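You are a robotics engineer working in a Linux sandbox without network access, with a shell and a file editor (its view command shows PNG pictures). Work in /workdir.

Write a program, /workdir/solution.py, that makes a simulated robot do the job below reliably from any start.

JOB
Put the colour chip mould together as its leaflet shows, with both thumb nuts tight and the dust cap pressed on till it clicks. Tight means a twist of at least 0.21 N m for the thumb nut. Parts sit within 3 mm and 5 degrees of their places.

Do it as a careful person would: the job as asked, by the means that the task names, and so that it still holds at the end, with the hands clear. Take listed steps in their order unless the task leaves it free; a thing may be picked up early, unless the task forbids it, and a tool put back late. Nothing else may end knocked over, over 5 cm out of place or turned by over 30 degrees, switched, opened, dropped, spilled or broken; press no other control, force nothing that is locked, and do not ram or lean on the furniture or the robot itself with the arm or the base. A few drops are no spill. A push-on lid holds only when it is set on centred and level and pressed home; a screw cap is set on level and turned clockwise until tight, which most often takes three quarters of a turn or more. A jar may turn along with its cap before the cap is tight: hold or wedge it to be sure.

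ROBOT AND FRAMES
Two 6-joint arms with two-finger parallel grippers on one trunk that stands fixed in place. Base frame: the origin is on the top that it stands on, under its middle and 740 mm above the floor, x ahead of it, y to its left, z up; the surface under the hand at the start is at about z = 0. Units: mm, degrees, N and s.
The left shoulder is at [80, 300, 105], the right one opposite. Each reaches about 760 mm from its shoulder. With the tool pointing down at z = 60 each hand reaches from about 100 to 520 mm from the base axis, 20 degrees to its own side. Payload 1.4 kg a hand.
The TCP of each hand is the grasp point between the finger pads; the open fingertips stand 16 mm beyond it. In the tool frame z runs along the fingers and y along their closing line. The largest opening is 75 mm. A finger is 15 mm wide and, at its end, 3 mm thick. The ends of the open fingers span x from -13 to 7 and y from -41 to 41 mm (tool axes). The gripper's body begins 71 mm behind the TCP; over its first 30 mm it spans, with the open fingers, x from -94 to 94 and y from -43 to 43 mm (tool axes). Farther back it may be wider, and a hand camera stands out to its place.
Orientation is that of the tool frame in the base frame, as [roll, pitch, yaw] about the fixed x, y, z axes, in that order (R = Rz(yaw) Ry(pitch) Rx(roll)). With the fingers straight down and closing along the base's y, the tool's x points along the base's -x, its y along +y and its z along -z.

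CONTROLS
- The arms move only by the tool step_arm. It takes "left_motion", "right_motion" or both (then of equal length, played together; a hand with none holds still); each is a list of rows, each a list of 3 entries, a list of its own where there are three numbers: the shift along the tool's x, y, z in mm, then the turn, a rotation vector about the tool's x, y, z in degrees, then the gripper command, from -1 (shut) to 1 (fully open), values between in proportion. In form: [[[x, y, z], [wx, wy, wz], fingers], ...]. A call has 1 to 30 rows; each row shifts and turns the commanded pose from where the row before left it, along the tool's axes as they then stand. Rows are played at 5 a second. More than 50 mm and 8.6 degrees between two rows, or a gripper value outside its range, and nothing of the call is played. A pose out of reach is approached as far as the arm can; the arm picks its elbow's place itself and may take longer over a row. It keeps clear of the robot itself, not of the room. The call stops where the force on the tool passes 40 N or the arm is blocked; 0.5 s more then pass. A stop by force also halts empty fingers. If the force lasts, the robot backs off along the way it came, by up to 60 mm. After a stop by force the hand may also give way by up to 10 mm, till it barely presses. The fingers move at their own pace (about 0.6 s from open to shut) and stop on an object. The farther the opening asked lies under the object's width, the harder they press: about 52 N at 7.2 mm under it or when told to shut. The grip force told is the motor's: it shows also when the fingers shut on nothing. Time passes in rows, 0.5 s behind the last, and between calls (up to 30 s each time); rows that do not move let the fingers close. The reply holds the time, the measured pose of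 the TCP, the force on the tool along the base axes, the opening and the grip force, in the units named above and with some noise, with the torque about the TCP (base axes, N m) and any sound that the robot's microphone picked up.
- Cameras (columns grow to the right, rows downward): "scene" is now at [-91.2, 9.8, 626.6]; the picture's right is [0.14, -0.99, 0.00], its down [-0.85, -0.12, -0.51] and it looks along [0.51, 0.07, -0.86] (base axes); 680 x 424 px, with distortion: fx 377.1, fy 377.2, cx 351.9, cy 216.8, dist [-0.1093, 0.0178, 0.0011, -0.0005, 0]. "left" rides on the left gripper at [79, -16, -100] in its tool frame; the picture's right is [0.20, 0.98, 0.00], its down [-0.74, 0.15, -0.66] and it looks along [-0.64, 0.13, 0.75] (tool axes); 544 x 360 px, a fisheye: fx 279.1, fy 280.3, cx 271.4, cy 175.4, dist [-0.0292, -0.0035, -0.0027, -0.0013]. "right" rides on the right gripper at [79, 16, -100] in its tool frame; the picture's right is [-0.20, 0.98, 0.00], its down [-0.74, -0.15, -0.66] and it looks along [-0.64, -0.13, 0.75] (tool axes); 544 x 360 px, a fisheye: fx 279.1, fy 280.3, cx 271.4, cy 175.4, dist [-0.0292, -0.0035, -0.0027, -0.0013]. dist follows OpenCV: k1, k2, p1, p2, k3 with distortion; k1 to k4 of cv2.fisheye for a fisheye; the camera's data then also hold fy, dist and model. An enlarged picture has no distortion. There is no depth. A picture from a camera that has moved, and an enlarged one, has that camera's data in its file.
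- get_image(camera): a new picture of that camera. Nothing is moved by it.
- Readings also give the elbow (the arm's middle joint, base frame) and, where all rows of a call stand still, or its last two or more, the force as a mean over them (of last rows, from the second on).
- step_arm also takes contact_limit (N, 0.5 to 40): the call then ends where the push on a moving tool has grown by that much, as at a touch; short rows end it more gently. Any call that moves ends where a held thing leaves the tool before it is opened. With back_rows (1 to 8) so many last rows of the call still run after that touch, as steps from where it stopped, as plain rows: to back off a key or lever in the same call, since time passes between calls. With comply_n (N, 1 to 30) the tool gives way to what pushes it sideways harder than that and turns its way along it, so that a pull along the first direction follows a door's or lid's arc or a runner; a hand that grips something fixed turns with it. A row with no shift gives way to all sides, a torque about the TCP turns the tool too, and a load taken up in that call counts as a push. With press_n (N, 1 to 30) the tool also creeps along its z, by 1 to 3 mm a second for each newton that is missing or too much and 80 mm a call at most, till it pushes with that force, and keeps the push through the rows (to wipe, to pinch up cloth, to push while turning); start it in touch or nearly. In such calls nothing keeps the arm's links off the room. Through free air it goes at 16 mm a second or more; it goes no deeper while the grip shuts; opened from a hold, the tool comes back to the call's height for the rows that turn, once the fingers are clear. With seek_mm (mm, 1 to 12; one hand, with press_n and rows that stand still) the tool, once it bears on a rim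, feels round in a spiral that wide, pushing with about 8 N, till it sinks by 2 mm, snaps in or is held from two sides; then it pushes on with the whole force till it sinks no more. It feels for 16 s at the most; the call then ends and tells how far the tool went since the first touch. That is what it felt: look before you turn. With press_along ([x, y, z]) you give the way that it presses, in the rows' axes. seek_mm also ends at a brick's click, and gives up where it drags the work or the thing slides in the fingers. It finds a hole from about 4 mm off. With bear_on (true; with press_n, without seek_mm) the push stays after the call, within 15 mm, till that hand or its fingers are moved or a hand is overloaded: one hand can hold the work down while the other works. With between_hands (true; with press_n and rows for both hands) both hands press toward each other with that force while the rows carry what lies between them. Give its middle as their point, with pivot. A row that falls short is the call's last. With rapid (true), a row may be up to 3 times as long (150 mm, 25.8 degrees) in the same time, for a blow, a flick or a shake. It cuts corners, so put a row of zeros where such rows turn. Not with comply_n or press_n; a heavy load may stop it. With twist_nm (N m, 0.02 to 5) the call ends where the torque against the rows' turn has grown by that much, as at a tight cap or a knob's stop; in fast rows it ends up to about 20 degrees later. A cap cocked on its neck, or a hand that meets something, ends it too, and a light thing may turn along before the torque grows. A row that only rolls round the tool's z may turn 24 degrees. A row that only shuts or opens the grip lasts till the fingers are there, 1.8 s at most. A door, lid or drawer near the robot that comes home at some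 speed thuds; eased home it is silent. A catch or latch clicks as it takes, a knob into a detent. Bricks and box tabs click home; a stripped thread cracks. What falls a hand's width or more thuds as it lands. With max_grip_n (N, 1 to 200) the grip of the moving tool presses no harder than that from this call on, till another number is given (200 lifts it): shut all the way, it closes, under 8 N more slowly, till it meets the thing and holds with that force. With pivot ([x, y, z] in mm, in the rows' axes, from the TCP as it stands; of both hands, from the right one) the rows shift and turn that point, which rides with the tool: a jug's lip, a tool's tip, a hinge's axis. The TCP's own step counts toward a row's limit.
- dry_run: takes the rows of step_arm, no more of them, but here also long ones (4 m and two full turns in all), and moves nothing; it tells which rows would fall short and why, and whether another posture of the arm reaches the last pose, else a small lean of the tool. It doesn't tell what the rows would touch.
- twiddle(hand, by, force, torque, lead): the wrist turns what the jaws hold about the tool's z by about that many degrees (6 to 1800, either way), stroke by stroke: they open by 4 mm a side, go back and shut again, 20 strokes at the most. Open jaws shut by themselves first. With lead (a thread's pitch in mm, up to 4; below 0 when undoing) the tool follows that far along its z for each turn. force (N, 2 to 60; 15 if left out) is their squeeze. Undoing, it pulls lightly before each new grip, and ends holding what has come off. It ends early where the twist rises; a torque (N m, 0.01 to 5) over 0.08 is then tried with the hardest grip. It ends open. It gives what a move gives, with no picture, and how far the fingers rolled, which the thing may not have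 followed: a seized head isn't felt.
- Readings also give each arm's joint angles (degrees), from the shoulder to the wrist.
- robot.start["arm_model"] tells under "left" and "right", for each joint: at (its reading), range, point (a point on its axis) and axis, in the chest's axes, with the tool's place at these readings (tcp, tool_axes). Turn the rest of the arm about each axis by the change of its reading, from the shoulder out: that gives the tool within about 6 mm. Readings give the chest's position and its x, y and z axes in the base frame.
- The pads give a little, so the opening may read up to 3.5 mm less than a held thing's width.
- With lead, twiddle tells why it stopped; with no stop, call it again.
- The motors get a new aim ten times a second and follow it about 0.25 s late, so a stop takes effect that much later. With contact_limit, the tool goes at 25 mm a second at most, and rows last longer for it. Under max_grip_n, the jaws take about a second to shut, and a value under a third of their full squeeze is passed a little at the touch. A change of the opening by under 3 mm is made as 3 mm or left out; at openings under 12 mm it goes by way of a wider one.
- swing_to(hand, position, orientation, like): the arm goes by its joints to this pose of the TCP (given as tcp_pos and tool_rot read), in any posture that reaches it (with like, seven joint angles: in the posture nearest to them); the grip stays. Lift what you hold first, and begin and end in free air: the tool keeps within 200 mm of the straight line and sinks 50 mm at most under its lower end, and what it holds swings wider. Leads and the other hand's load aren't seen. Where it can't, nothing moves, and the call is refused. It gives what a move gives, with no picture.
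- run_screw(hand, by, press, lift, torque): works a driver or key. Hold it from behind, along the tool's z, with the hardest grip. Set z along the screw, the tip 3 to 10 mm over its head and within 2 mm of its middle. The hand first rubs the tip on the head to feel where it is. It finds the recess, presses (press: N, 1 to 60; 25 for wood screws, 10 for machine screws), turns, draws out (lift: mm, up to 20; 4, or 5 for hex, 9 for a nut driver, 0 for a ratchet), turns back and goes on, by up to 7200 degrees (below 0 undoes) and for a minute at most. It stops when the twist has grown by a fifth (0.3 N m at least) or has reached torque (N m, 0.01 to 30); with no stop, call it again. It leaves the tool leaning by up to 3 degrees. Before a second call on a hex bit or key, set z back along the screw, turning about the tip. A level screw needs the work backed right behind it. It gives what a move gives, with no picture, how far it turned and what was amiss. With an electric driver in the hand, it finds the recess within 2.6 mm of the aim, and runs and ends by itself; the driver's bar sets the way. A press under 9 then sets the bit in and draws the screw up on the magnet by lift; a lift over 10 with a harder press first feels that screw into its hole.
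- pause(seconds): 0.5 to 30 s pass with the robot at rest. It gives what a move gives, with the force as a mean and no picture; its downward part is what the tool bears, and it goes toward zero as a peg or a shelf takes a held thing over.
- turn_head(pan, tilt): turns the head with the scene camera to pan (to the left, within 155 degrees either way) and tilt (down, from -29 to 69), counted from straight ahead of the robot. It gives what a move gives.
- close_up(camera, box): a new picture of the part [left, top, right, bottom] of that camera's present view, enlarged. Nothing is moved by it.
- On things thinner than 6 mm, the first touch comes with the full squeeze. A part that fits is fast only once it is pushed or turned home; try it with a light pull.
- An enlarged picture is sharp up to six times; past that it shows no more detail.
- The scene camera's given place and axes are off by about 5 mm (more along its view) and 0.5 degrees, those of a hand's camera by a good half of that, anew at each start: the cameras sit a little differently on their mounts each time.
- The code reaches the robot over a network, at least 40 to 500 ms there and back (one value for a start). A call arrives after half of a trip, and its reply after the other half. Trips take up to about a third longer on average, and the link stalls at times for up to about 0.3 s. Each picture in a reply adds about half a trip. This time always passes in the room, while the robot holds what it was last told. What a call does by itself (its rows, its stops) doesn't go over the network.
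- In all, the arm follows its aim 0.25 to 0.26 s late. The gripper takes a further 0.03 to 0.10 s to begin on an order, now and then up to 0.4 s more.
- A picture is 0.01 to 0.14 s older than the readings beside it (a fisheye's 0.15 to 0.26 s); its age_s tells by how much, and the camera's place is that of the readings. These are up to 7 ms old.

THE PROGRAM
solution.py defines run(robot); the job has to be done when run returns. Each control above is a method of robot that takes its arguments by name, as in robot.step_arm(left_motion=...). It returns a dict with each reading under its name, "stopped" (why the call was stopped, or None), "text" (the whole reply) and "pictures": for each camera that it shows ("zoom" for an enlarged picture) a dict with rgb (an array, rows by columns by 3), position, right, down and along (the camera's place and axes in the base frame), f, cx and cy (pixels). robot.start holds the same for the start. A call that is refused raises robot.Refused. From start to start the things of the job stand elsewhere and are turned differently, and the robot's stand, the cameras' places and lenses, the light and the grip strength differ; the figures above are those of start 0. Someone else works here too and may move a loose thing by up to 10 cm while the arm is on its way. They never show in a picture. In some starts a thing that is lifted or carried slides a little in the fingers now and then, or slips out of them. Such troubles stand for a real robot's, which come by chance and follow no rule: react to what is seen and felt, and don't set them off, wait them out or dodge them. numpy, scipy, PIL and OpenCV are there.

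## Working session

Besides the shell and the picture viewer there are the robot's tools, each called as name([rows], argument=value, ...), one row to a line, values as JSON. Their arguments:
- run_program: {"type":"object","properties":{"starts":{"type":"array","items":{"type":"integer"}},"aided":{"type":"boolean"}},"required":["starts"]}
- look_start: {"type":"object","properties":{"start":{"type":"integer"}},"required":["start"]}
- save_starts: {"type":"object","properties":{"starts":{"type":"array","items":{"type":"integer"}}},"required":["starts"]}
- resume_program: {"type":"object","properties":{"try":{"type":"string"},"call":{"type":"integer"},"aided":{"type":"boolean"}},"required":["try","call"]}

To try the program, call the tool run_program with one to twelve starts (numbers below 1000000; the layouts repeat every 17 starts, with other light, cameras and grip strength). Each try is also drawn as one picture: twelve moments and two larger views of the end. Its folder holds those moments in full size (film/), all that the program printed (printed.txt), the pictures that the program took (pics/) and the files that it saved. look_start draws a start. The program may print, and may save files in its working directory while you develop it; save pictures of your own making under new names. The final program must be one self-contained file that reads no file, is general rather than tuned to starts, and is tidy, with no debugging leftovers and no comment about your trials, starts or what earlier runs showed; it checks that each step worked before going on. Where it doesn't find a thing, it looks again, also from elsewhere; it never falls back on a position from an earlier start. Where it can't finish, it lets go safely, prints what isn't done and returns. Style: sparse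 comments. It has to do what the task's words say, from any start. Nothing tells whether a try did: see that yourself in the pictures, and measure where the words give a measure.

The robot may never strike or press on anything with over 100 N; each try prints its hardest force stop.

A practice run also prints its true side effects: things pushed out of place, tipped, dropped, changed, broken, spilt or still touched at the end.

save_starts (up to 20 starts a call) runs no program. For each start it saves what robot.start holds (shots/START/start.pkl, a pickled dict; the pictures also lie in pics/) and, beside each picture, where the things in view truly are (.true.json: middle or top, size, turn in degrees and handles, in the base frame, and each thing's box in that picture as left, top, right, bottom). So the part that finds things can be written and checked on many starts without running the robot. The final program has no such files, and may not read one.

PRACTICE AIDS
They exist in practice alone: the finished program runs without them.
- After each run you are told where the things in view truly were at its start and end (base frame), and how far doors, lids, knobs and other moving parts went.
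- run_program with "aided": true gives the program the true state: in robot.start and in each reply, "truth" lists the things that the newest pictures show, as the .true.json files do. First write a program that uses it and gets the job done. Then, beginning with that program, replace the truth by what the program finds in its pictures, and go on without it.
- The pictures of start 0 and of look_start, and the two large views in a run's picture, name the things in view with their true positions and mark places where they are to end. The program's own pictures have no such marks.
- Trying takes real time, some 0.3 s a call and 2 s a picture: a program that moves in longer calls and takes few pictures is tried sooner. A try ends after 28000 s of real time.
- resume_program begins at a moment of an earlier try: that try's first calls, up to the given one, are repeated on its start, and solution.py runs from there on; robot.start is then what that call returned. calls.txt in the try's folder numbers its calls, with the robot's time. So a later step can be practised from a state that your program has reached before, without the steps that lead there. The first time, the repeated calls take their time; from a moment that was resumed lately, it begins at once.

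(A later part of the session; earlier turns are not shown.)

```bash
cd /workdir && cat src/f_plan.py src/g_look.py
```

```text
# ---------------------------------------------------------------- planning

class Move:
    """One pick and place: the tool stands at part.T @ take, then at goal @ leave."""

    def __init__(self, arm, take, width, opening, goal, leave, seat, cost):
        self.arm, self.take, self.width, self.opening = arm, take, width, opening
        self.goal, self.leave, self.seat, self.cost = goal, leave, seat, cost


class Planner:
    """Finds the cheapest chain of grips that brings a part to a seat, by way of free spots if need be."""
    HOVER = 45.0
    REGRIP = 14.0

    def __init__(self, arms, room):
        self.arms, self.room = arms, room

    def clearance(self, shape, T, limit, apart=()):
        for thing in self.room():
            if thing not in apart:
                limit = gap(shape, T, thing.shape, thing.T, limit)
        return limit

    def rough_costs(self, arm, tools, floor):
        """What reach, lean and nearness to the floor cost at these tool poses."""
        q = arm.joints(tools)
        slack = np.minimum(arm.chain.slack(q), arm.chain.slack(arm.joints(raised(tools, self.HOVER))) + 2)
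        over = (tools[:, 2, :3] @ hand_shape(10, arm.side).points.T).min(1) + tools[:, 2, 3] - floor
        wrist = (tools[:, :3, 3] + tools[:, :3, :3] @ arm.chain.wrist)[:, :2]
        foot = arm.chain.point[0, :2]
        along = np.clip(((wrist - foot) @ -foot) / ((wrist - foot) ** 2).sum(1), 0, 1)
        clear = ((norm(foot + along[:, None] * (wrist - foot), axis=1) > 85) & (norm(wrist - foot, axis=1) > 130)
                 & (norm(wrist - foot * (1, -1), axis=1) > 170) & (slack > 3) & (over > 0.6))
        lean = np.degrees(np.arccos(np.clip(-tools[:, 2, 2], -1, 1)))
        cost = (lean / 25) ** 2 + 25 / np.maximum(slack, 3) + 2.5 / np.maximum(over, 0.6)
        return np.where(clear, cost + 6 * np.abs(tools[:, 2, 1]) + 0.004 * np.abs(q[:, 5]), np.inf)

    def room_cost(self, arm, tool, width, part):
        """What the things around cost at this tool pose, and the opening that fits between them."""
        best = np.inf, 0
        for spare, extra in ((12, 0), (7, 1.5), (4.5, 4)):
            opening = min(75, round(width + spare))
            hand = hand_shape(opening, arm.side)
            if extra < best[0] and self.clearance(hand, tool, 1, [part]) > 0.4:
                near = 6 - self.clearance(hand, raised(tool, 5), 6, [part])
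                best = min(best, (extra + near ** 2 / 3, opening))
        return best

    def plan(self, part, seats, rests):
        """The first move toward a seat; seats and rests are poses."""
        kind = part.kind
        states = np.array([part.T, *seats, *rests])
        is_seat = (np.arange(len(states)) > 0) & (np.arange(len(states)) <= len(seats))
        poses = states[:, None] @ kind.alike
        up = np.where(is_seat[:, None, None], kind.alike[:, 2, :3], poses[..., 2, :3])
        down, level = -up @ kind.grips[:, :3, 2].T, np.abs(up @ kind.grips[:, :3, 1].T)
        least = np.cos(np.radians(np.where(is_seat, 16, 62)))[:, None, None]
        s, a, g = np.nonzero((down > least) & (level < (0.14 if kind.turned else 0.6)))
        tools = poses[s, a] @ kind.grips[g]
        floors = np.array([kind.bottom(T) - 7 * (kind is PLATE) for T in states])
        count = len(kind.grips)
        cost = np.full((*poses.shape[:2], 2 * count), np.inf)
        for i, arm in enumerate(self.arms):
            change = np.minimum(0.02 * np.abs(arm.joints(tools) - arm.q).max(1), 2) * (s == 0)
            cost[s, a, i * count + g] = (self.rough_costs(arm, tools, floors[s]) + kind.flaws[g] / 2 + change
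                                         + 25 * (1 - down[s, a, g]) * is_seat[s])
        table, openings = cost.min(1), {}
        for _ in range(2500):
            route, total = self.cheapest(table, is_seat)
            steps = [(s, cost[s, :, w].argmin(), w) for s, w in route]
            fresh = [step for step in steps if step not in openings]
            if not fresh:
                break
            for s, a, w in fresh:
                extra, openings[s, a, w] = self.room_cost(self.arms[w // count], poses[s, a] @ kind.grips[w % count],
                                                          kind.widths[w % count], part)
                cost[s, a, w] += extra
                table[s, w] = cost[s, :, w].min()
        if fresh or not steps:
            raise Failed(f'no grip brings the {kind.name} to its place')
        (_, a, w), (s, b, _) = steps[:2]
        grip = kind.grips[w % count]
        return Move(self.arms[w // count], kind.alike[a] @ grip, kind.widths[w % count],
                    [openings[step] for step in steps[:2]], states[s], kind.alike[b] @ grip,
                    s - 1 if is_seat[s] else None, total)

    def cheapest(self, table, is_seat):
        """The cheapest route from state 0 as (state, way of gripping) pairs, and its cost."""
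        to_go, rounds = np.where(is_seat, 0, np.inf), []
        for _ in range(4):
            ends = table + to_go[:, None]
            ends[0] = np.inf
            end = ends.argmin(0)
            costs = table + ends.min(0) + self.REGRIP
            way = costs.argmin(1)
            to_go = np.where(is_seat, 0, costs.min(1))
            rounds.append((way, end))
        route, state = [], 0
        while np.isfinite(to_go[0]) and not is_seat[state]:
            way, end = rounds.pop()
            route += [(state, way[state]), (end[way[state]], way[state])]
            state = route[-1][0]
        return route, to_go[0]

    def path(self, arm, goal, least_lift=0):
        """Legs of tool poses to the goal, with the arm tipped back at the shoulder as far as is needed."""
        load = arm.load

        def room(T):
            free = self.clearance(arm.shape, T, 18, [load])
            return self.clearance(load.shape, T @ load.local, free, [load]) if load else free

        start, end = arm.joints(arm.T), arm.joints(goal)
        need = min(room(arm.T), room(goal)) - 1
        for lift in (0, 4, 8, 12, 17, 23, 30):
            back = lift * np.eye(6)[1]
            stops = [start, start - back, end - back, end] if lift else [start, end]
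            legs = [self.leg(arm, a, b) for a, b in zip(stops, stops[1:])]
            if lift >= least_lift and all(room(T) >= need for leg in legs for T in leg):
                break
        return legs

    @staticmethod
    def leg(arm, a, b):
        far = norm(np.diff([arm.tool(q)[:3, 3] for q in np.linspace(a, b, 5)], axis=0), axis=1).sum()
        n = int(max(far / 18, np.abs(b - a).max() / 4.5)) + 2
        return [arm.tool(a + (b - a) * (1 - np.cos(np.pi * i / n)) / 2) for i in range(1, n + 1)]


# ---------------------------------------------------------------- finding things

class Lost(Failed):
    """A part is not where it was believed to be."""

    def __init__(self, part):
        super().__init__(f'the {part.kind.name} is not where it was')
        self.part = part


class Lookout:
    """Knows the things in the room and finds them."""

    def __init__(self, robot):
        self.robot, self.belief = robot, Belief()
        self.head = Head(robot, self.belief)
        self.arms = [Arm(robot, name, self.belief) for name in ('left', 'right')]
        self.things, self.misled = [], []
        self.board = self.bolster = None
        self.add(STAND, np.eye(4), 0, 0)

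    def add(self, kind, T, shifts, turns):
        self.things.append(Thing(self.belief, kind, T, spread(T, shifts, turns)))
        return self.things[-1]

    def forget(self, thing):
        self.things.remove(thing)
        self.misled.append((thing.kind, thing.T[:3, 3]))

    def room(self):
        return self.things

    def mould(self):
        """The bolster and the parts that sit on it."""
        return [self.bolster] + [thing for thing in self.things if isinstance(thing.parent, Thing)]

    def loose(self, *kinds):
        return [thing for thing in self.things if thing.kind in kinds and not thing.parent]

    def missing(self, kind):
        return kind.count - sum(thing.kind is kind for thing in self.things)

    @staticmethod
    def outline(thing, margin=0.0):
        points = thing.shape.points
        return apply(thing.T, corners(points.min(0) - margin, points.max(0) + margin))

    def screen(self, view, thing, apart=()):
        """Notes in the view what may hide this thing."""
        hands = [arm for arm in self.arms if arm is view.camera and (thing is None or thing.kind is not FINGERS)]
        view.block([other for other in hands + self.things[1:] if other not in (thing, *apart)])

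    def observe(self, thing, view, least=0.55):
        """Fits the thing where it is expected and learns from it if the picture bears it out."""
        self.screen(view, thing)
        fit = self.belief.match(thing, view)
        good = fit.score > least and fit.surprise < 40
        if good:
            self.belief.learn(thing, view, fit)
        return good

    def floor(self, point, part=None):
        """The height of the highest top that lies under a point."""
        plumb = point - np.outer(range(0, 60, 3), UP)
        return max((apply(thing.T, solid.points)[:, 2].max() for thing in self.things[1:]
                    if thing is not part and (thing.parent or thing.kind in (BOARD, BOLSTER, PLATE))
                    for solid in thing.shape.solids if solid.distance(apply(inv(thing.T), plumb)).min() < 0.5),
                   default=0.0)

    def settle(self, part, T, view, doubt):
        """Takes the part to be at T, but resting on what lies under it."""
        kind = part.kind
        if kind.turned:
            T = max(T @ kind.alike[::24], key=lambda T: T[2, 2])
            T = pose(T[:3, 3]) @ spin(z=np.degrees(np.arctan2(T[1, 2], T[0, 2]))) @ spin(y=angle(T[:3, 2], UP))
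        up = max([*T[:3, :3].T, *-T[:3, :3].T], key=lambda v: v[2])
        flat = angle(up, UP) < 4
        if flat:
            T = pose(T[:3, 3], swing(up, UP) @ T[:3, :3])
        levels = [self.floor(point, part) for point in T[:3, 3] + ring(0, 0, 0, doubt + 4, 8)]
        if kind is PLATE:
            levels = [max(self.floor(apply(T, (x, 0, 0)), part) for x in range(-70, 71, 5))]
        sunk = min((level - kind.bottom(T) for level in levels), key=abs)
        if abs(sunk) < doubt + 5:
            T = pose(view.at_height(T[:3, 3], T[2, 3] + sunk), T[:3, :3])
        sure = flat and abs(sunk) < doubt + 5 and np.ptp(levels) < 2
        part.put(T, spread(T, (doubt, doubt, 0.6 if sure else 4), (0.4, 0.4, 4) if flat else 4))

    @staticmethod
    def guesses(kind, view, point, floor):
        """All the ways that a part may lie on that floor and be seen at this point."""
        return [pose(view.at_height(point, floor + T[2, 3]), T[:3, :3]) for T in kind.stances]

    def inspect(self, arm, part):
        """Finds from close by how a loose part lies, and whether a missing one lies near it."""
        kind, at = part.kind, part.T[:3, 3]
        view = arm.look(at + corners([-kind.radius - 25] * 3, [kind.radius + 25] * 3) * (1, 1, 0.3))
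        self.screen(view, part)
        hits = sweep(kind, kind.shape, [part.T, *self.guesses(kind, view, at, kind.bottom(part.T))], view, 20)
        fit = polish(kind, kind.shape, hits, view, part.T)
        if not self.plausible(kind, fit, view, [other for other in self.loose(*PARTS[1:]) if other is not part]):
            raise Lost(part)
        self.settle(part, fit.T, view, 4)
        if not self.observe(part, view):
            raise Lost(part)
        for other in PARTS[1:]:
            self.scan(other, [view], least=0.68)

    def plausible(self, kind, fit, view, others):
        """Whether a fit has clear edges and the right colour, and isn't just one of the others."""
        body = view.cover([apply(fit.T, solid.points) for solid in kind.shape.solids])
        taken = view.cover([apply(thing.T, solid.points) for thing in others
                            for solid in thing.shape.solids[thing is self.board:]])
        return (fit.score > 0.5 and fit.seen > 2.5 * kind.radius
                and view.tints[kind.colour][body].mean() > 0.3 and taken[body].mean() < 0.6)

    def seeds(self, kind, view, strict):
        """Points, each with the floor under it, where edges of this kind's colour are not yet explained."""
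        scale = view.scale(view.at_height(view.eye[:3, 3] + view.eye[:3, 2], 10))
        known = [thing for thing in self.things if thing.kind in (STAND, LEAFLET)
                 or strict and not (kind is BOLSTER and thing in self.mould())]
        bodies = [apply(thing.T, solid.points) for thing in known
                  for solid in thing.shape.solids[{STAND: 2, BOARD: 1}.get(thing.kind, 0):]]
        bodies += [body for arm in self.arms for body in arm.bodies()[-7 * (arm is view.camera):]]
        tint = cv2.dilate(view.tints[kind.colour].astype(np.uint8), np.ones((5, 5))) > 0
        found = []
        for uv in view.knots(tint & ~view.cover(bodies, 3 * scale), (2 + 0.7 * kind.half[1]) * scale)[:12]:
            ray = view.ray(uv)
            if ray[2] < -0.3:
                line = [view.at_height(view.eye[:3, 3] + ray, z) for z in range(75, 9, -5)]
                point = next((p for p in line if p[2] < self.floor(p) + 12), line[-1])
                if -30 < point[0] < 540 and abs(point[1] - self.board.T[1, 3]) < 500:
                    found.append((point, min(self.floor(point), BOARD_TOP if kind is BOLSTER else 99)))
        return found

    def candidates(self, kind, shape, views, strict):
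        """Fits of this kind with their views, the best first; places that have misled before count less."""
        def merit(entry):
            doubts = sum(norm(entry[0].T[:3, 3] - spot) < 20 for other, spot in self.misled if other is kind)
            return entry[0].evidence - 0.12 * doubts * entry[0].seen

        seeds, found = [], []
        for view in views:
            self.screen(view, None, self.mould() if kind is BOLSTER else ())
            seeds += [(np.abs(view.pixels(point) / view.size - 0.5).max(), point, floor, view)
                      for point, floor in self.seeds(kind, view, strict)]
        seeds.sort(key=lambda seed: seed[0])
        for i, (_, point, floor, view) in enumerate(seeds):
            if all(seed[3] is view or norm(seed[1] - point) > 0.4 * kind.radius for seed in seeds[:i]):
                hits = sweep(kind, shape, self.guesses(kind, view, point, floor), view, 0.75 * kind.radius + 4)
                found.append((polish(kind, shape, hits[:3], view, flips=False), hits, view))
        best = []
        for fit, hits, view in sorted(found, key=merit, reverse=True):
            near = 0.6 * kind.radius * view.scale(fit.T[:3, 3])
            if fit.seen and len(best) < 2 * kind.count + 2 and all(
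                    norm(np.diff(view.pixels([fit.T[:3, 3], other.T[:3, 3]]), axis=0)) > near for other, _ in best):
                best.append((polish(kind, shape, [fit.T, *hits[3:]], view), view))
        return [entry for entry in sorted(best, key=merit, reverse=True) if merit(entry) > 0]

    def scan(self, kind, views, strict=True, least=0.56):
        """Adds the missing parts of this kind that the views show; unless strict, also on or before other things."""
        for fit, view in self.candidates(kind, kind.shape, views, strict) if self.missing(kind) else ():
            others = self.loose(*PARTS[1:]) + (self.loose(BOARD, PLATE) + self.mould() if strict else [])
            if self.missing(kind) and fit.score > least and self.plausible(kind, fit, view, others):
                part = self.add(kind, fit.T, 0, 0)
                self.settle(part, fit.T, view, 10)
                self.observe(part, view, 0.5)

    def tiles(self):
        """Close-ups from the head that cover the table round the board."""
        return [self.head.look(apply(self.board.T, corners((-130, -140, 0), (130, 140, 50)) + (x, y, 0)))
                for x in (-185, 75) for y in (-260, 0, 260)]

    def scan_closely(self, kinds, tiles, strict=True):
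        """Scans the sharpest close-ups of all that the tiles leave unexplained."""
        views = []
        for point, _ in [seed for kind in kinds for tile in tiles for seed in self.seeds(kind, tile, strict)]:
            if not any(view.inside(view.pixels(point), 90).all() for view in views):
                views.append(self.head.look([point]))
        for kind in kinds:
            self.scan(kind, tiles if kind is PLATE else views, strict)

    def locate_bolster(self, views):
        """Finds the bolster with all that it carries."""
        shape = bolster_shape()
        for thing in self.mould()[1:]:
            shape.join(thing.shape, inv(self.bolster.T) @ thing.T)
        for fit, view in self.candidates(BOLSTER, shape, views, True)[:1]:
            if fit.score > 0.55:
                self.bolster = self.bolster or self.add(BOLSTER, fit.T, 0, 0)
                self.settle(self.bolster, min(fit.T @ BOLSTER.alike, key=lambda T: norm(twist_to(T, self.bolster.T)[3:])),
                            view, 10)
                self.observe(self.bolster, view, 0.45)
                return True
        return False

    def locate_board(self, view):
        patches = view.patches('blue', BOARD_TOP)
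        if patches:
            middle, size, yaw = cv2.minAreaRect(patches[0])
            T = shift(*middle) @ spin(z=(yaw + 90 * (size[0] > size[1]) + 90) % 180 - 90)
            self.board = self.board or self.add(BOARD, T, 0, 0)
            self.board.put(T, spread(T, (8, 12, 0), (0, 0, 1.5)))
        return bool(patches)

    def locate_cloths(self, view):
        """Notes the heaps of cloth beside the board as mounds."""
        for rim in view.patches('orange', 0):
            rim, layers = np.c_[rim, np.zeros(len(rim))], []
            for z, share in ((0, 0.95), (35, 0.9), (70, 0.7)):
                cut = cv2.intersectConvexConvex(*(np.float32(view.at_height(rim, h)[:, :2]) for h in (0, z + 1)))[1]
                if cut is not None:
                    layers += [(*p, z) for p in cut.mean(0) + share * (cut[:, 0] - cut.mean(0))]
            if layers[-1][2]:
                self.add(CLOTH, np.eye(4), 0, 0).shape = Shape(4.0, [Solid(layers)])

    def free_spots(self, part):
        """A few places on the board that lie well clear of everything."""
        probe = Shape(1.0, [block((-1, -1, 0), (1, 1, 1))])
        grid = [apply(self.board.T, (x, y, 15)) for x in range(-105, 106, 30) for y in range(-270, 271, 30)]
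        others = [thing for thing in self.things[1:] if thing is not part]
        shapes = [(Shape(1.0, thing.shape.solids[thing is self.board:]), thing.T) for thing in others]
        free = np.array([min(gap(probe, pose(p), shape, T, 70) for shape, T in shapes) for p in grid])
        merit = np.where(free > part.kind.radius + 12, free - 0.1 * norm(grid - self.bolster.T[:3, 3], axis=1), -np.inf)
        spots = []
        while len(spots) < 5 and np.isfinite(merit.max()):
            spots.append(grid[merit.argmax()][:2])
            merit[norm(np.array(grid)[:, :2] - spots[-1], axis=1) < 80] = -np.inf
        return spots
```

```bash
cd /workdir && cat src/h_job.py src/h_znuts.py
```

```text
# ---------------------------------------------------------------- handling

class Seat:
    """A place for a part on a host. The part enters depth mm above it, coming from aside mm along its x."""

    def __init__(self, host, local, depth, aside=0.0):
        self.host, self.local, self.depth, self.aside = host, local, depth, aside
        self.part = None

    @property
    def T(self):
        return self.host.T @ self.local

    def holds(self, part):
        return norm((self.T - part.T)[:3, 3]) < 2.8 and part.kind.turn_between(self.T, part.T) < 4.5


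class Hands(Lookout):
    """Takes parts and sets them into their seats."""

    def __init__(self, robot):
        super().__init__(robot)
        self.planner = Planner(self.arms, self.room)
        self.parked = set()

    def travel(self, arm, goal, least_lift=0):
        self.parked.discard(arm)
        for leg in self.planner.path(arm, goal, least_lift):
            arm.trace(leg, 45)

    def park(self, arm):
        if arm not in self.parked:
            aside = np.clip(self.board.T[1, 3] + 200 * arm.side, -300, 300)
            heading = spin(z=np.degrees(np.arcsin(aside / 330)))
            self.travel(arm, shift(60, 300 * arm.side) @ heading @ shift(330, 0, 190) @ spin(y=160), 8)
            self.parked.add(arm)

    def use(self, arm):
        for other in self.arms:
            if other is not arm:
                self.park(other)

    def peer(self, arm, point, yaw=0, lean=0, roll=0):
        """Brings the arm's camera over the point; tells whether it could."""
        heading = np.degrees(np.arctan2(*(point - arm.chain.point[0])[1::-1]))
        for outward in (0, 10, 20, 30, 40, -15, -30):
            R = (spin(z=heading) @ spin(y=-outward) @ spin(z=yaw) @ spin(y=180 + lean) @ spin(x=roll))
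            T = pose(point - apply(R, arm.seat[:3, 3] + (230 + outward) * unit(np.array([-0.42, 0, 0.9])))) @ R
            T = raised(T, max(0, 105 - apply(T, arm.shape.points)[:, 2].min()))
            if np.isfinite(self.planner.rough_costs(arm, T[None], 0)) and self.planner.clearance(arm.shape, T, 30) > 20:
                self.use(arm)
                self.travel(arm, T)
                return True
        return False

    def calibrate(self, arm):
        """Learns the errors of the arm and its camera from the fingers and the bolster."""
        fingers = Thing(self.belief, FINGERS, arm.T, np.zeros((6, 6)))
        fingers.put(arm.T, np.zeros((6, 6)), arm)
        for *attitude, opening in ((0, 0, 0, 70), (60, 15, -8, 40), (10, -22, 8, 15), (-60, 5, 8, 55)):
            arm.grip(opening)
            if self.peer(arm, self.bolster.T[:3, 3], *attitude):
                view = arm.look(np.r_[self.outline(self.bolster), apply(arm.T, [(0, 0, -25)])])
                fingers.shape = arm.shape
                self.observe(fingers, view, 0.45)
                self.observe(self.bolster, view)

    def rests(self, part):
        """Poses on free spots of the board in which the part may be put down to be gripped anew."""
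        kind = part.kind
        faces = kind.faces if (part.T @ kind.alike)[:, 2, 2].max() < 0.5 else kind.faces[:1]
        poses = [spin(z=yaw) @ face for face in faces
                 for yaw in range(0, 1 if kind.turned and face[2, 2] ** 2 > 0.5 else 360, 30)]
        return [shift(x, y, BOARD_TOP - kind.bottom(T)) @ T for x, y in self.free_spots(part) for T in poses]

    def plan(self, part, seats):
        return self.planner.plan(part, [seat.T for seat in seats], self.rests(part))

    def approach(self, part, seats):
        """Looks at the part from close by and settles on a way to grip it."""
        move = self.plan(part, seats)
        for _ in range(4):
            arm, hover = move.arm, drawn_back(part.T @ move.take, Planner.HOVER)
            self.use(arm)
            self.travel(arm, hover)
            arm.grip(min(75, move.width + 25))
            self.inspect(arm, part)
            move = self.plan(part, seats)
            off = twist_to(hover, drawn_back(part.T @ move.take, Planner.HOVER))
            if move.arm is arm and norm(off[:3]) < 25 and norm(off[3:]) < 25:
                return move
        raise Lost(part)

    def take(self, part, move):
        arm = move.arm

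        def at(height):
            return drawn_back(part.T @ move.take, height)

        arm.grip(move.opening[0])
        arm.go(at(Planner.HOVER - 10), 3)
        arm.go(at(apply(part.T, part.shape.points)[:, 2].max() - apply(at(0), PAD)[2] + 7), 1.5)
        part.loosen((1, 1, 0), (0, 0, 1))
        if not self.observe(part, arm.look(self.outline(part, 4))):
            raise Lost(part)
        arm.go(at(4), 1.0)
        arm.go(at(0), 0.8)
        arm.grip(0, part.kind.squeeze)
        if abs(arm.opening - move.width + 1.5) > 3.5:
            arm.grip(move.opening[0])
            raise Lost(part)
        held, closing = inv(arm.T) @ part.T, move.take[:3, 1]
        held = pose(held[:3, 3] * (1, 0, 1), swing(held[:3, :3] @ closing, (0, 1, 0)) @ held[:3, :3])
        part.put(arm.T @ held, spread(held, (1.2, 0.3, 1.2), (0.7, 2, 0.7)), arm)
        arm.load, arm.origin = part, arm.T
        arm.go(drawn_back(arm.T, Planner.HOVER), 3, step=12)
        self.check_load(arm, arm.look(self.outline(part, 6)))

    def check_load(self, arm, view):
        """Finds how the part now lies in the fingers."""
        part = arm.load
        for slid in (1, 4, 10):
            self.belief.fade(part.own, 1, spread(part.local, (slid, 0.1, slid), (0.2, 2.5 * slid, 0.2)))
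            if arm.opening > 3 and self.observe(part, view, 0.5):
                return
        raise Failed(f'the {part.kind.name} is not seen in the hand')

    def tool_for(self, goal, move):
        """The tool's pose that brings its load to the goal."""
        part = move.arm.load
        T = goal @ move.leave @ inv(move.take)
        if part.kind.turned:
            R = (goal @ move.leave @ part.local)[:3, :3]
            T = pose(T[:3, 3], swing(R[:, 2], T[:3, 2]) @ R)
        return T @ inv(part.local)

    def release(self, arm, opening, up=UP):
        part, arm.load, arm.lag = arm.load, None, np.zeros(3)
        part.put(part.T, spread(part.T, 2, 3))
        arm.trace([raised(arm.T, -1)])
        arm.grip(opening)
        arm.trace([pose(up * (Planner.HOVER + 5)) @ arm.T], 8)

    def lower(self, arm, T, spare):
        """Lowers the load toward the tool's pose T till it bears on something."""
        arm.go(raised(T, spare), 1.5)
        for height in np.linspace(spare, -4, int(spare / 6) + 2)[1:]:
            arm.trace([raised(T, height)], 2.5)
            if arm.T[2, 3] - T[2, 3] > height + 5:
                break

    def put_down(self, move):
        arm = move.arm
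        self.travel(arm, raised(self.tool_for(move.goal, move), Planner.HOVER - 15))
        self.check_load(arm, arm.look(self.outline(arm.load, 6)))
        self.lower(arm, self.tool_for(move.goal, move), 5)
        self.release(arm, move.opening[1])

    def put_back(self, arm):
        """Returns the load to where it was taken; forgets it if it has left the fingers."""
        part = arm.load
        arm.grip(0)
        if arm.opening < 3:
            arm.load = None
            self.forget(part)
            return
        arm.trace([raised(arm.T, 30)], 8)
        self.travel(arm, raised(arm.origin, Planner.HOVER))
        self.lower(arm, arm.origin, 20)
        self.release(arm, arm.opening + 10)

    def sight_mould(self, view, host=None):
        """Learns from the view where the mould stands, and a host part on it."""
        for shifted in (0.5, 4, 12):
            self.bolster.loosen((shifted, shifted, 0), (0, 0, shifted / 2))
            if any([self.observe(thing, view, 0.5) for thing in self.mould()[::-1] if thing.kind in (PLATE, BOLSTER)]):
                return host and host.kind not in (PLATE, BOLSTER) and self.observe(host, view)
        raise Lost(self.bolster)

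    def stir(self, arm, T, radius):
        """Circles round T, to let the load find its way in."""
        hold, kind = pose(arm.load.T[:3, 3]), arm.load.kind
        twist = 0 if kind.turned else 50 * radius / kind.radius ** 1.2
        a = np.linspace(0, 4 * np.pi, 17)
        size = np.abs(np.sin(a / 4)) ** 0.5
        arm.trace([shift(*(radius * k * np.array([np.cos(b), np.sin(b)]))) @ hold
                   @ spin(z=twist * k * np.sin(1.5 * b)) @ inv(hold) @ T for b, k in zip(a, size)])

    def height(self, arm, seat):
        return apply(inv(seat.T), arm.load.T[:3, 3])[2]

    def push_in(self, arm, seat, at):
        """Lowers the load step by step; the soft arm presses with about 0.7 N for each mm that it lags."""
        height, stuck = self.height(arm, seat), 0
        while height > (2.3 if stuck else 1.0):
            inside = height < seat.depth - 3
            if stuck > (3 if inside else 1):
                return False
            if stuck:
                self.stir(arm, at(height - (1 + 6 * stuck if inside else 4.5)), 2 if inside else 3.5)
            else:
                arm.trace([at(max(height - (12 if inside else 8), -5))], 3)
            height, before = self.height(arm, seat), height
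            stuck = 0 if height < before - 1.5 else stuck + 1
        return True

    def insert(self, move, seat):
        arm, part, depth = move.arm, move.arm.load, seat.depth

        def at(height, aside=0.0):
            return self.tool_for(seat.T @ shift(aside, 0, height), move) @ shift(*offset)

        def sight(points):
            view = arm.look(np.r_[points, self.outline(part, 3)])
            self.check_load(arm, view)
            self.sight_mould(view, seat.host)

        top = apply(self.bolster.T, self.bolster.shape.points)[:, 2].max()
        peek, offset = shift(y=45 * arm.side * (part.kind is PLATE)), (0, 0)
        self.travel(arm, at(max(depth + 25, top + 8 - part.kind.bottom(seat.T)), seat.aside) @ peek)
        sight(self.outline(self.bolster))
        for offset in ((0, 0), (1.6, 0), (-1.6, 0), (0, 0), (0, 1.3), (0, -1.3), (3, 0), (-3, 0)):
            if arm.chain.slack(arm.joints(at(0))) < 1 or self.planner.clearance(arm.shape, at(0), 1, [part]) < -1:
                raise Failed(f'the {part.kind.name} has slid too far in the fingers')
            arm.go(at(depth + 7 + 4 * seat.aside, seat.aside) @ peek, 1.2, step=8)
            sight(apply(seat.T, corners(-part.kind.half - 15, part.kind.half + 15)))
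            if seat.aside or part.kind is PLATE:
                arm.go(at(depth + 6, seat.aside), 1.2, 2, step=6)
            for height in (4, 2.5):
                arm.go(at(depth + height, -0.1 * seat.aside), 0.5, 2)
            if self.push_in(arm, seat, at):
                return
            arm.trace([at(depth + 8)], 5)
        raise Failed(f'the {part.kind.name} does not go in')

    def confirm(self, arm, part, seat):
        """Looks whether the part sits in the seat, and if so notes that."""
        view = arm.look(np.r_[self.outline(part, 30)])
        nearest = min(seat.T @ part.kind.alike, key=lambda T: norm(twist_to(T, part.T)[3:]))
        part.put(nearest, spread(nearest, (0.8, 0.8, 1.5), 1.2), seat.host)
        self.sight_mould(view, seat.host)
        if self.observe(part, view) and seat.holds(part):
            off = twist_to(nearest, part.T) * (0.6, 0.6, 0, 0, 0, 0.6)
            part.put(moved(nearest, off), spread(nearest, (0.4, 0.4, 0.2), (0.2, 0.2, 0.5)), seat.host)
            seat.part = part
        else:
            part.put(part.T, spread(part.T, 3, 5))

    def face_axis(self, T, span):
        """The arm that best points down the z axis of T, its pose there, and how far it can roll either way."""
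        options = []
        for arm in self.arms:
            tools = np.array([T @ spin(y=180) @ spin(z=a) for a in range(0, 360, 10)])
            costs = self.planner.rough_costs(arm, tools, -100) + (arm in self.parked)
            for i in np.argsort(np.abs(arm.joints(tools)[:, 5]))[:13]:
                for n in range(span // 10 + 1):
                    worst = costs[np.arange(i - n, i + n + 1) % 36].max()
                    options.append((worst - 2 * n, arm, tools[i], 10 * n))
        cost, *best = min(options, key=lambda option: option[0])
        if not np.isfinite(cost):
            raise Failed('no hand reaches the mould from above')
        return best


class Nut:
    """A thumb nut on its stud, and the arm's hold on it."""
    PITCH = 1.25

    def __init__(self, hands, part):
        self.hands, self.part, self.turned = hands, part, 0.0
        self.arm = self.facing = self.span = None

    def tool(self, roll):
        return pose(apply(self.part.T, (0, 0, 12)), self.facing[:3, :3]) @ spin(z=roll)

    def look(self):
        view = self.arm.look(self.hands.outline(self.part, 40))
        self.hands.sight_mould(view)
        self.part.loosen((0, 0, 0.3), 0)
        if not self.hands.observe(self.part, view, 0.5):
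            raise Failed('a thumb nut is not seen on its stud')

    def reach(self):
        self.arm, self.facing, self.span = self.hands.face_axis(self.part.T @ shift(z=12), 100)
        self.hands.use(self.arm)
        self.arm.grip(39)
        self.hands.travel(self.arm, self.tool(-self.span) @ shift(z=-30))
        self.look()
        self.arm.go(self.tool(-self.span) @ shift(z=-14), 1.5)

    def leave(self):
        self.arm.grip(39)
        self.arm.trace([self.arm.T @ shift(z=-35)], 10)

    @property
    def roll(self):
        return twist_to(self.facing, self.arm.T)[5]

    def swing_to(self, roll, **options):
        rolls = np.linspace(self.roll, roll, int(abs(roll - self.roll) / 7.5) + 2)[1:]
        self.arm.trace([self.tool(a) for a in rolls], **options)

    def note(self, by):
        self.turned += by
        self.part.local = shift(z=-self.PITCH * by / 360) @ self.part.local

    def seize(self, squeeze):
        arm = self.arm
        if self.roll > 5 - self.span:
            arm.grip(39)
            self.swing_to(-self.span)
        arm.lag = arm.lag * (0, 0, 1)
        arm.go(self.tool(-self.span), 1.5, 3)
        arm.grip(0, squeeze)
        if abs(arm.opening - 26.5) > 2.5:
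            raise Failed('a thumb nut is not in the fingers')

    def wind(self, to):
        """Spins the nut down till it has turned that far in all."""
        while self.turned < to - 8:
            self.seize(25)
            start = self.roll
            try:
                self.swing_to(min(self.span, start + to - self.turned), twist_nm=0.25)
            finally:
                self.note(self.roll - start)

    def tighten(self):
        """Turns in small steps till the twist is well over what is asked, or nearly so and the fingers slip."""
        arm, most, beyond = self.arm, 0.0, 0.0
        for _ in range(6):
            self.seize(200)
            start = roll = self.roll
            twist = 0.0
            try:
                while roll < self.span - 12 and most < 0.42 and beyond < 40:
                    step = np.clip((0.45 - twist) / 0.036, 3, 12)
                    roll, beyond = roll + step, beyond + step * (most > 0.33)
                    arm.trace([self.tool(roll)], still=2)
                    twist = arm.reply[arm.name + '_ft_torque'][2]
                    most = max(most, twist)
            finally:
                self.note(self.roll - start)
            if most > 0.33:
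                return
        raise Failed('a thumb nut does not get tight')
```

```bash
cd /workdir && cat src/i_job.py z_debug.py z_exp.py z_truth.py mkstate.py ed.py show.py dev.py
```

```text
# ---------------------------------------------------------------- the job

class Job(Hands):
    def overview(self):
        """Parks the arms and turns the head to the board."""
        for arm in self.arms:
            self.park(arm)
        return self.head.face(self.board.T[:3, 3])

    def survey(self):
        view = View(self.head.lens, self.head)
        for y in (0, 400, -400, None):
            if self.locate_board(view):
                break
            if y is None:
                raise Failed('the kit board is not in sight')
            view = self.head.face((300, y))
        view = self.overview()
        self.locate_board(view)
        self.observe(self.board, view, 0.45)
        self.observe(self.add(LEAFLET, self.board.T @ shift(182, 0, 2), (8, 25, 0), (0, 0, 3)), view, 0.45)
        self.locate_cloths(view)
        tiles = self.find_bolster()
        self.scan(PLATE, tiles)
        self.scan_closely(PARTS[1:], tiles)

    def find_bolster(self):
        for pan in (0, 120, -120):
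            self.overview()
            self.head.face(self.board.T[:3, 3] + (0, pan, 0))
            tiles = self.tiles()
            if self.locate_bolster(tiles):
                return tiles
        raise Failed('the bolster is not in sight')

    def find(self, kind):
        """Looks with the head, then with the hands, till a loose part of this kind is known."""
        for strict in (True, False):
            if not self.loose(kind):
                self.overview()
                self.scan_closely([kind], self.tiles(), strict)
        for y in (0, 170, 340, -170, -340):
            for x in (130, -40, -210):
                point = apply(self.board.T, (x, y, BOARD_TOP))
                arm = self.arms[int(point[1] < 0)]
                if not self.loose(kind) and self.peer(arm, point):
                    self.scan(kind, [arm.look(point + corners([-110, -110, 0], [110, 110, 30]))], False, 0.62)
        if not self.loose(kind):
            raise Failed(f'no {kind.name} is in sight')

    def recover(self, trouble):
        """Frees the hands after a mishap and finds what has gone astray."""
        for arm in self.arms:
            if arm.load:
                self.put_back(arm)
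            elif arm not in self.parked:
                arm.trace([drawn_back(arm.T, np.clip(110 - arm.T[2, 3], 0, 50))], 10)
        if isinstance(trouble, Lost) and trouble.part is self.bolster:
            self.find_bolster()
        elif isinstance(trouble, Lost) and trouble.part in self.things:
            self.forget(trouble.part)

    def install(self, kind, seats):
        """Brings a part of this kind one move nearer to one of the seats."""
        self.find(kind)
        part = min(self.loose(kind), key=lambda part: self.plan(part, seats).cost)
        move = self.approach(part, seats)
        self.take(part, move)
        if move.seat is None:
            self.put_down(move)
        else:
            seat = seats[move.seat]
            self.insert(move, seat)
            self.release(move.arm, move.opening[1], seat.T[:3, 2])
            self.confirm(move.arm, part, seat)

    def fill(self, kind, seats):
        trouble = None
        for _ in range(6 + 5 * len(seats)):
            try:
                if trouble:
                    self.recover(trouble)
                trouble = None
                self.install(kind, [seat for seat in seats if not seat.part])
            except Failed as failure:
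                trouble = failure
            if all(seat.part for seat in seats):
                return [seat.part for seat in seats]
        raise Failed(f'the {kind.name} is not in its place')

    def screw_down(self, parts):
        pass

    def press(self, cap):
        pass

    def assemble(self):
        self.survey()
        for arm in self.arms:
            self.calibrate(arm)
        self.build()

    def build(self):
        bolster, ends = self.bolster, (np.eye(4), spin(z=180))
        self.fill(RUNNER, [Seat(bolster, shift(z=1), 12)])
        inserts = self.fill(INSERT, [Seat(bolster, end @ shift(28.5, 0, 1), 12, 3.5) for end in ends])
        self.fill(CORE_PIN, [Seat(insert, shift(9.3, 11, 12), 14) for insert in inserts])
        self.fill(GUIDE_PIN, [Seat(bolster, end @ shift(58, -16, 9), 12) for end in ends])
        plate, = self.fill(PLATE, [Seat(bolster, shift(z=21), 32.3)])
        nuts = self.fill(NUT, [Seat(bolster, end @ shift(80, 0, 44.4), 10.9) for end in ends])
        self.screw_down(nuts)
        bush, = self.fill(BUSH, [Seat(plate, shift(z=10.2), 13.8)])
        self.fill(RING, [Seat(bush, shift(z=2.3), 20.2)])
        cap, = self.fill(CAP, [Seat(bush, shift(z=20), 5)])
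        self.press(cap)


def run(robot):
    try:
        Job(robot).assemble()
    except Failed as trouble:
        print('Not done:', trouble)


# ---- dev only: logging
import time as _time, pickle as _pickle
_N=[0];_LOG=open('log.txt','w');_T0=_time.time()
np.set_printoptions(suppress=True,linewidth=200,precision=1)
def _p(*a): print('%5.0f'%(_time.time()-_T0),*a,file=_LOG,flush=True)
def _save(view,items,label):
    im=np.clip(view.rgb,0,255).astype(np.uint8)
    for shape,T,col in items:
        rows=view.outline(shape,T)
        if len(rows):
            for u,v in view.pixels(apply(T,rows[:,:3])): im[int(round(v)),int(round(u))]=col
    im=np.ascontiguousarray(im[:,:,::-1]);_N[0]+=1
    cv2.putText(im,'%d %s'%(_N[0],label),(4,18),0,.6,(0,255,255),1);cv2.imwrite('o%03d.jpg'%_N[0],im,[1,92]);return _N[0]
def _wrap(cls,name,after=None,before=None):
    f=getattr(cls,name)
    def g(self,*a,**k):
        if before: before(self,*a,**k)
        r=f(self,*a,**k)
        if after: after(r,self,*a,**k)
        return r
    setattr(cls,name,g)
def _match(fit,self,thing,view):
    T=thing.T;d=twist_to(T,fit.T);R=T[:3,:3]
    n=_save(view,[(thing.shape,T,(255,0,0)),(thing.shape,fit.T,(0,255,0))],'%s %.2f'%(thing.kind.name,fit.score))
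    _p('  o%d %s score %.2f seen %.0f sur %.0f d'%(n,thing.kind.name,fit.score,fit.seen,fit.surprise),R@d[:3],R@d[3:],'at',fit.T[:3,3])
_wrap(Belief,'match',_match)
_polish=polish
def polish(kind,shape,hits,view,favourite=None,flips=True):
    fit=_polish(kind,shape,hits,view,favourite,flips)
    if isinstance(view.camera,Arm) and flips and (favourite is not None or fit.score>.6):
        n=_save(view,[(shape,fit.T,(0,255,0))],'polish %s %.2f'%(kind.name,fit.score))
        _p('  o%d polish %s %.2f'%(n,kind.name,fit.score),fit.T[:3,3],'axis',fit.T[:3,2]*10)
    return fit
def _plan(m,self,part,*a):
    T=part.T@m.take;G=m.goal@m.leave
    _p('plan',part.kind.name,m.arm.name,'cost %.1f'%m.cost,'from',T[:3,3],'z',T[:3,2]*10,'to',G[:3,3],'z',G[:3,2]*10,'seat',m.seat,m.opening)
_wrap(Planner,'plan',_plan)
_wrap(Arm,'grip',lambda r,s,o,*a:_p('  grip',s.name,o,'->',s.opening,s.reply[s.name+'_grasp_force']))
def _go(r,s,T,*a,**k): _p('  go',T[:3,3],'miss',s.T[:3,3]-T[:3,3],turn_of(s.T[:3,:3]@T[:3,:3].T),'lag',s.lag)
_wrap(Arm,'go',_go)
_wrap(Hands,'height',lambda r,s,arm,seat:_p('  height %.1f'%r,'off',apply(inv(seat.T),arm.load.T[:3,3])[:2],'F',arm.reply[arm.name+'_contact_force']))
_wrap(Hands,'stir',before=lambda s,arm,T,r:_p('  stir',r))
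_wrap(Hands,'check_load',lambda r,s,arm,v:_p('  held',arm.load.local[:3,3],'axis',arm.load.local[:3,2]*57.3))
def _inst(r,s,arm,part,seat): _p('INSTALLED' if seat.part else 'NOT SEATED',part.kind.name,twist_to(seat.T,part.T),'clock',arm.reply['clock'],'call',_CALLS[0])
_wrap(Hands,'confirm',_inst)
_wrap(Job,'recover',before=lambda s,t:_p('TROUBLE',t,'call',_CALLS[0]))
_CALLS=[0]
class _Count:
    def __init__(s,r): s._r=r
    def __getattr__(s,n):
        f=getattr(s._r,n)
        if n in('start','Refused'): return f
        def g(*a,**k):
            _CALLS[0]+=1;return f(*a,**k)
        return g
_run=run
_STATE=None
class _P(_pickle.Pickler):
    def persistent_id(s,o):
        if isinstance(o,_Count): return 'robot'
        if isinstance(o,(type,Kind)):
            return next((k for k,v in globals().items() if v is o and k[0]!='_'),None)
        if isinstance(o,Shape):
            return next((k+'.shape' for k,v in globals().items() if isinstance(v,Kind) and v.shape is o),None)
def _dump(job,tag):
    job.calls=_CALLS[0]
    for c in (job.head,*job.arms):
        c.lens=dict(c.lens);c.lens['rgb']=np.zeros(c.lens['rgb'].shape,np.uint8)
    for a in job.arms: a.reply={k:v for k,v in a.reply.items() if k not in('pictures','truth')}
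    with open('state_%d.pkl'%_CALLS[0],'wb') as f: _P(f).dump(job)
    _p('STATE',tag,_CALLS[0])
def run(robot):
    robot=_Count(robot)
    if _STATE is None: return _run(robot)
    import io,zlib,base64
    class U(_pickle.Unpickler):
        def persistent_load(s,k): return robot if k=='robot' else eval(k)
    job=U(io.BytesIO(zlib.decompress(base64.b64decode(_STATE)))).load();_CALLS[0]=job.calls
    try: _resumed(job)
    except Failed as t: print('Not done:',t)
def _resumed(job): job.build()
_fill=Job.fill
def _fill2(s,kind,seats):
    done=s.__dict__.setdefault('done',{})
    if kind.name not in done:
        _dump(s,'before '+kind.name);done[kind.name]=_fill(s,kind,seats);_dump(s,'after '+kind.name)
    return done[kind.name]
Job.fill=_fill2
_TROUBLES=[0]
def _cap(s,t):
    _TROUBLES[0]+=1
    if _TROUBLES[0]>_MAXT: raise SystemExit('too many troubles')
_MAXT=4
_wrap(Job,'recover',before=_cap)
def _note(r,s,reply):
    for line in reply.get('text','').split('\n'):
        if 'sound' in line or 'heard' in line or 'click' in line: _p('  SOUND',line)
    if reply.get('stopped'): _p('  STOPPED',reply['stopped'])
_wrap(Arm,'note',_note)
_wrap(Hands,'calibrate',lambda r,s,arm:_p('CAL',arm.name,s.belief.x[arm.lens_slots]))
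def _truthcheck(r,s):
    th=[t for t in s.robot.get_image(camera='scene').get('truth',[]) if 'centre' in t]
    tb=[t for t in th if 'bolster' in t['name']]
    out='SURVEY missing %s'%[k.name for k in PARTS if s.missing(k)]
    if tb:
        off=s.bolster.T[:3,3]-(np.array(tb[0]['centre'])-(0,0,12));out+=' off %s'%off
        for p in s.loose(*PARTS):
            d=min([norm(p.T[:3,3]-off-t['centre']) for t in th if t['name']==p.kind.name]+[999])
            if d>15: out+=' FALSE %s %s'%(p.kind.name,p.T[:3,3])
    _p(out)
_wrap(Job,'survey',_truthcheck)
def _scanned(r,s,kind,views,*a,**k):
    if views and isinstance(views[0].camera,Head): _p('scan',kind.name,len(views),[p.T[:3,3].round().tolist() for p in s.loose(kind)])
_wrap(Lookout,'scan',_scanned)

def _truth(job,arm):
    th=job.robot.get_image(camera=arm.name)['truth']
    _p('  TRUTH',[(t['name'][-4:],t['centre'],t.get('tilt')) for t in th if t['name'] in ('dust cap','sprue bush','locating ring','mould bolster')])
def _resumed(job):
    job.build()
    cap=job.done['dust cap'][0]
    arm,T,_=job.face_axis(cap.T@shift(z=24),0);job.use(arm);arm.grip(0,200)
    job.travel(arm,T@shift(z=-25));arm.go(T@shift(z=-3),.8);arm.go(T@shift(z=-.5),.6)
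    for n in (4,8,14,20,26,30):
        arm.play_rows([[[0,0,0],[0,0,0],-1]]*8,press_n=n)
        _p('PRESS',n,arm.T[:3,3]-T[:3,3],turn_of(arm.T[:3,:3]@T[:3,:3].T),arm.reply[arm.name+'_contact_force'],[l for l in arm.reply['text'].split('\n') if not l.startswith(('left','right','chest','head'))],[k for k in arm.reply if not k.startswith(('left','right','chest','head'))])
        _truth(job,arm)
    arm.play_rows([[[0,0,0],[0,0,0],-1]]*3);_p('rest',arm.T[:3,3]-T[:3,3],arm.reply[arm.name+'_contact_force'])
    arm.play_rows([[[0,0,-10],[0,0,0],-1]]*3);_p('up30',arm.T[:3,3]-T[:3,3],arm.reply[arm.name+'_contact_force'])
    arm.play_rows([[[0,0,-10],[0,0,0],-1]]*3);_p('up60',arm.T[:3,3]-T[:3,3],arm.reply[arm.name+'_contact_force'])
    _truth(job,arm)
    _p('shrink',[(t.kind.name,float(round(100*job.belief.x[t.shrink][0],1))) for t in job.things if t.kind in PARTS])


# ---- dev only: lenient seats
_push=Hands.push_in
def _push2(self,arm,seat,at):
    return _push(self,arm,seat,at) or self.height(arm,seat)<seat.depth-(5 if arm.load.kind is not CAP else 1)
Hands.push_in=_push2
_conf=Hands.confirm
def _conf2(self,arm,part,seat):
    T=part.T
    _conf(self,arm,part,seat)
    th=self.robot.get_image(camera=arm.name)['truth']
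    _p('  TRUTH',[(t['name'],t['centre'],t.get('yaw'),t.get('tilt')) for t in th if t['name'] in(part.kind.name,'mould bolster')])
    if not seat.part and part.kind in (BUSH,RING,CAP):
        part.put(T,spread(T,1,2),seat.host);seat.part=part
Hands.confirm=_conf2
import sys,glob,zlib,base64
f=glob.glob('runs/%s*/state_%s.pkl'%(sys.argv[1],sys.argv[2]))[-1]
open('z_state.py','w').write('\n_STATE=%r\n'%base64.b64encode(zlib.compress(open(f,'rb').read(),9)));print(f)
def sub(f,a,b):
    f='src/'+f if not f.startswith('z_') else f
    s=open(f).read(); assert s.count(a)==1,(f,a[:80],s.count(a)); open(f,'w').write(s.replace(a,b))
def between(f,a,b,new):
    f='src/'+f if not f.startswith('z_') else f
    s=open(f).read(); assert s.count(a)==1,(f,a,s.count(a)); i=s.index(a); j=s.index(b,i+1) if b else len(s); open(f,'w').write(s[:i]+new+s[j:])
import sys,glob
from dev import *
d=sorted(glob.glob('runs/%s*'%sys.argv[1]))[-1]
ims=[cv2.imread('%s/o%03d.jpg'%(d,int(n)))[:,:,::-1] for n in sys.argv[2:]]
n=len(ims);cols=min(n,4 if n>6 or n==4 else 3)
montage(ims,'v/a.png',cols,scale=min(1,1700/(cols*max(i.shape[1] for i in ims))))
import os
os.environ['OMP_NUM_THREADS']=os.environ['OPENBLAS_NUM_THREADS']='1'
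import glob,pickle,json,sys,os
for _f in sorted(glob.glob('/workdir/src/*.py')): exec(compile(open(_f).read(),_f,'exec'),globals())
np.set_printoptions(suppress=True,linewidth=170,precision=2)
def load(f):
    p=json.load(open(f+'.json')); p['rgb']=cv2.imread(f+'.png')[:,:,::-1].copy(); return p
def draw(view,items,k=1,gain=1.0):
    im=np.clip(view.rgb*gain,0,255).astype(np.uint8)
    if k!=1: im=cv2.resize(im,None,fx=k,fy=k,interpolation=cv2.INTER_CUBIC)
    for it in items:
        shape,T=it[:2]; col=it[2] if len(it)>2 else (0,255,0)
        rows=view.outline(shape,T)
        if len(rows):
            for u,v in (view.pixels(apply(T,rows[:,:3]))+.5)*k-.5: im[int(round(v)),int(round(u))]=col
    return im
def montage(ims,out,cols=3,labels=None,scale=1):
    h=max(i.shape[0] for i in ims);w=max(i.shape[1] for i in ims)
    W=np.zeros((h*((len(ims)+cols-1)//cols),w*min(cols,len(ims)),3),np.uint8)
    for n,i in enumerate(ims):
        i=np.ascontiguousarray(i).astype(np.uint8)
        if labels: cv2.putText(i,str(labels[n]),(4,16),0,.5/min(scale,1)**.5,(255,255,0),1)
        W[(n//cols)*h:(n//cols)*h+i.shape[0],(n%cols)*w:(n%cols)*w+i.shape[1]]=i
    if scale!=1: W=cv2.resize(W,None,fx=scale,fy=scale,interpolation=cv2.INTER_AREA)
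    cv2.imwrite(out,W[:,:,::-1])
def rpose(r,h): return pose(r[h+'_tcp_pos'],Rotation.from_euler('xyz',r[h+'_tool_rot'],degrees=True).as_matrix())
class Fixed:
    def __init__(s,T): s.T=T;s.belief=Belief();s.lens_slots=[]
    def eye(s,x,lens): return s.T
def view_of(pic,eye=None): return View(pic,Fixed(camera_pose(pic) if eye is None else eye))
class FakeRobot:
    def __init__(s,n): s.start=pickle.load(open('/workdir/shots/%d/start.pkl'%n,'rb'))
KINDS={k.name:k for k in(RUNNER,INSERT,CORE_PIN,GUIDE_PIN,PLATE,NUT,BUSH,RING,CAP)}
def survey_log(n):
    return pickle.load(open(glob.glob('/workdir/runs/00[678]_start%d/log.pkl'%n)[0],'rb'))
def truth_of(n):
    D=survey_log(n); out=[]
    for th in [D['start']['truth']]+[e['r'].get('truth',[]) for e in D['log'] if 'r' in e]:
        for t in th:
            if 'centre' in t and not any(o['name']==t['name'] and norm(np.subtract(o['centre'],t['centre']))<4 for o in out): out.append(t)
    return out
def truth_job(n):
    J=Job(FakeRobot(n)); th=truth_of(n)
    by=[t for t in th if t['name']=='top plate'][0]['centre'][1]+20
    J.board=J.add(BOARD,shift(315,by),0,0);J.add(LEAFLET,shift(497,by,2),0,0)
    for t in th:
        if 'yaw' not in t: continue
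        T=pose(t['centre'],turn([0,0,t['yaw']]))
        if t['name']=='mould bolster': J.bolster=J.add(BOLSTER,raised(T,-12),1,1)
        elif t['name'] in KINDS: J.add(KINDS[t['name']],T@spin(y=t['tilt'] if KINDS[t['name']].turned else 0),3,5)
    return J
def loadstate(run,n):
    class U(pickle.Unpickler):
        def persistent_load(s,k): return None if k=='robot' else eval(k)
    return U(open(glob.glob('/workdir/runs/%s*/state_%s.pkl'%(run,n))[-1],'rb')).load()
```

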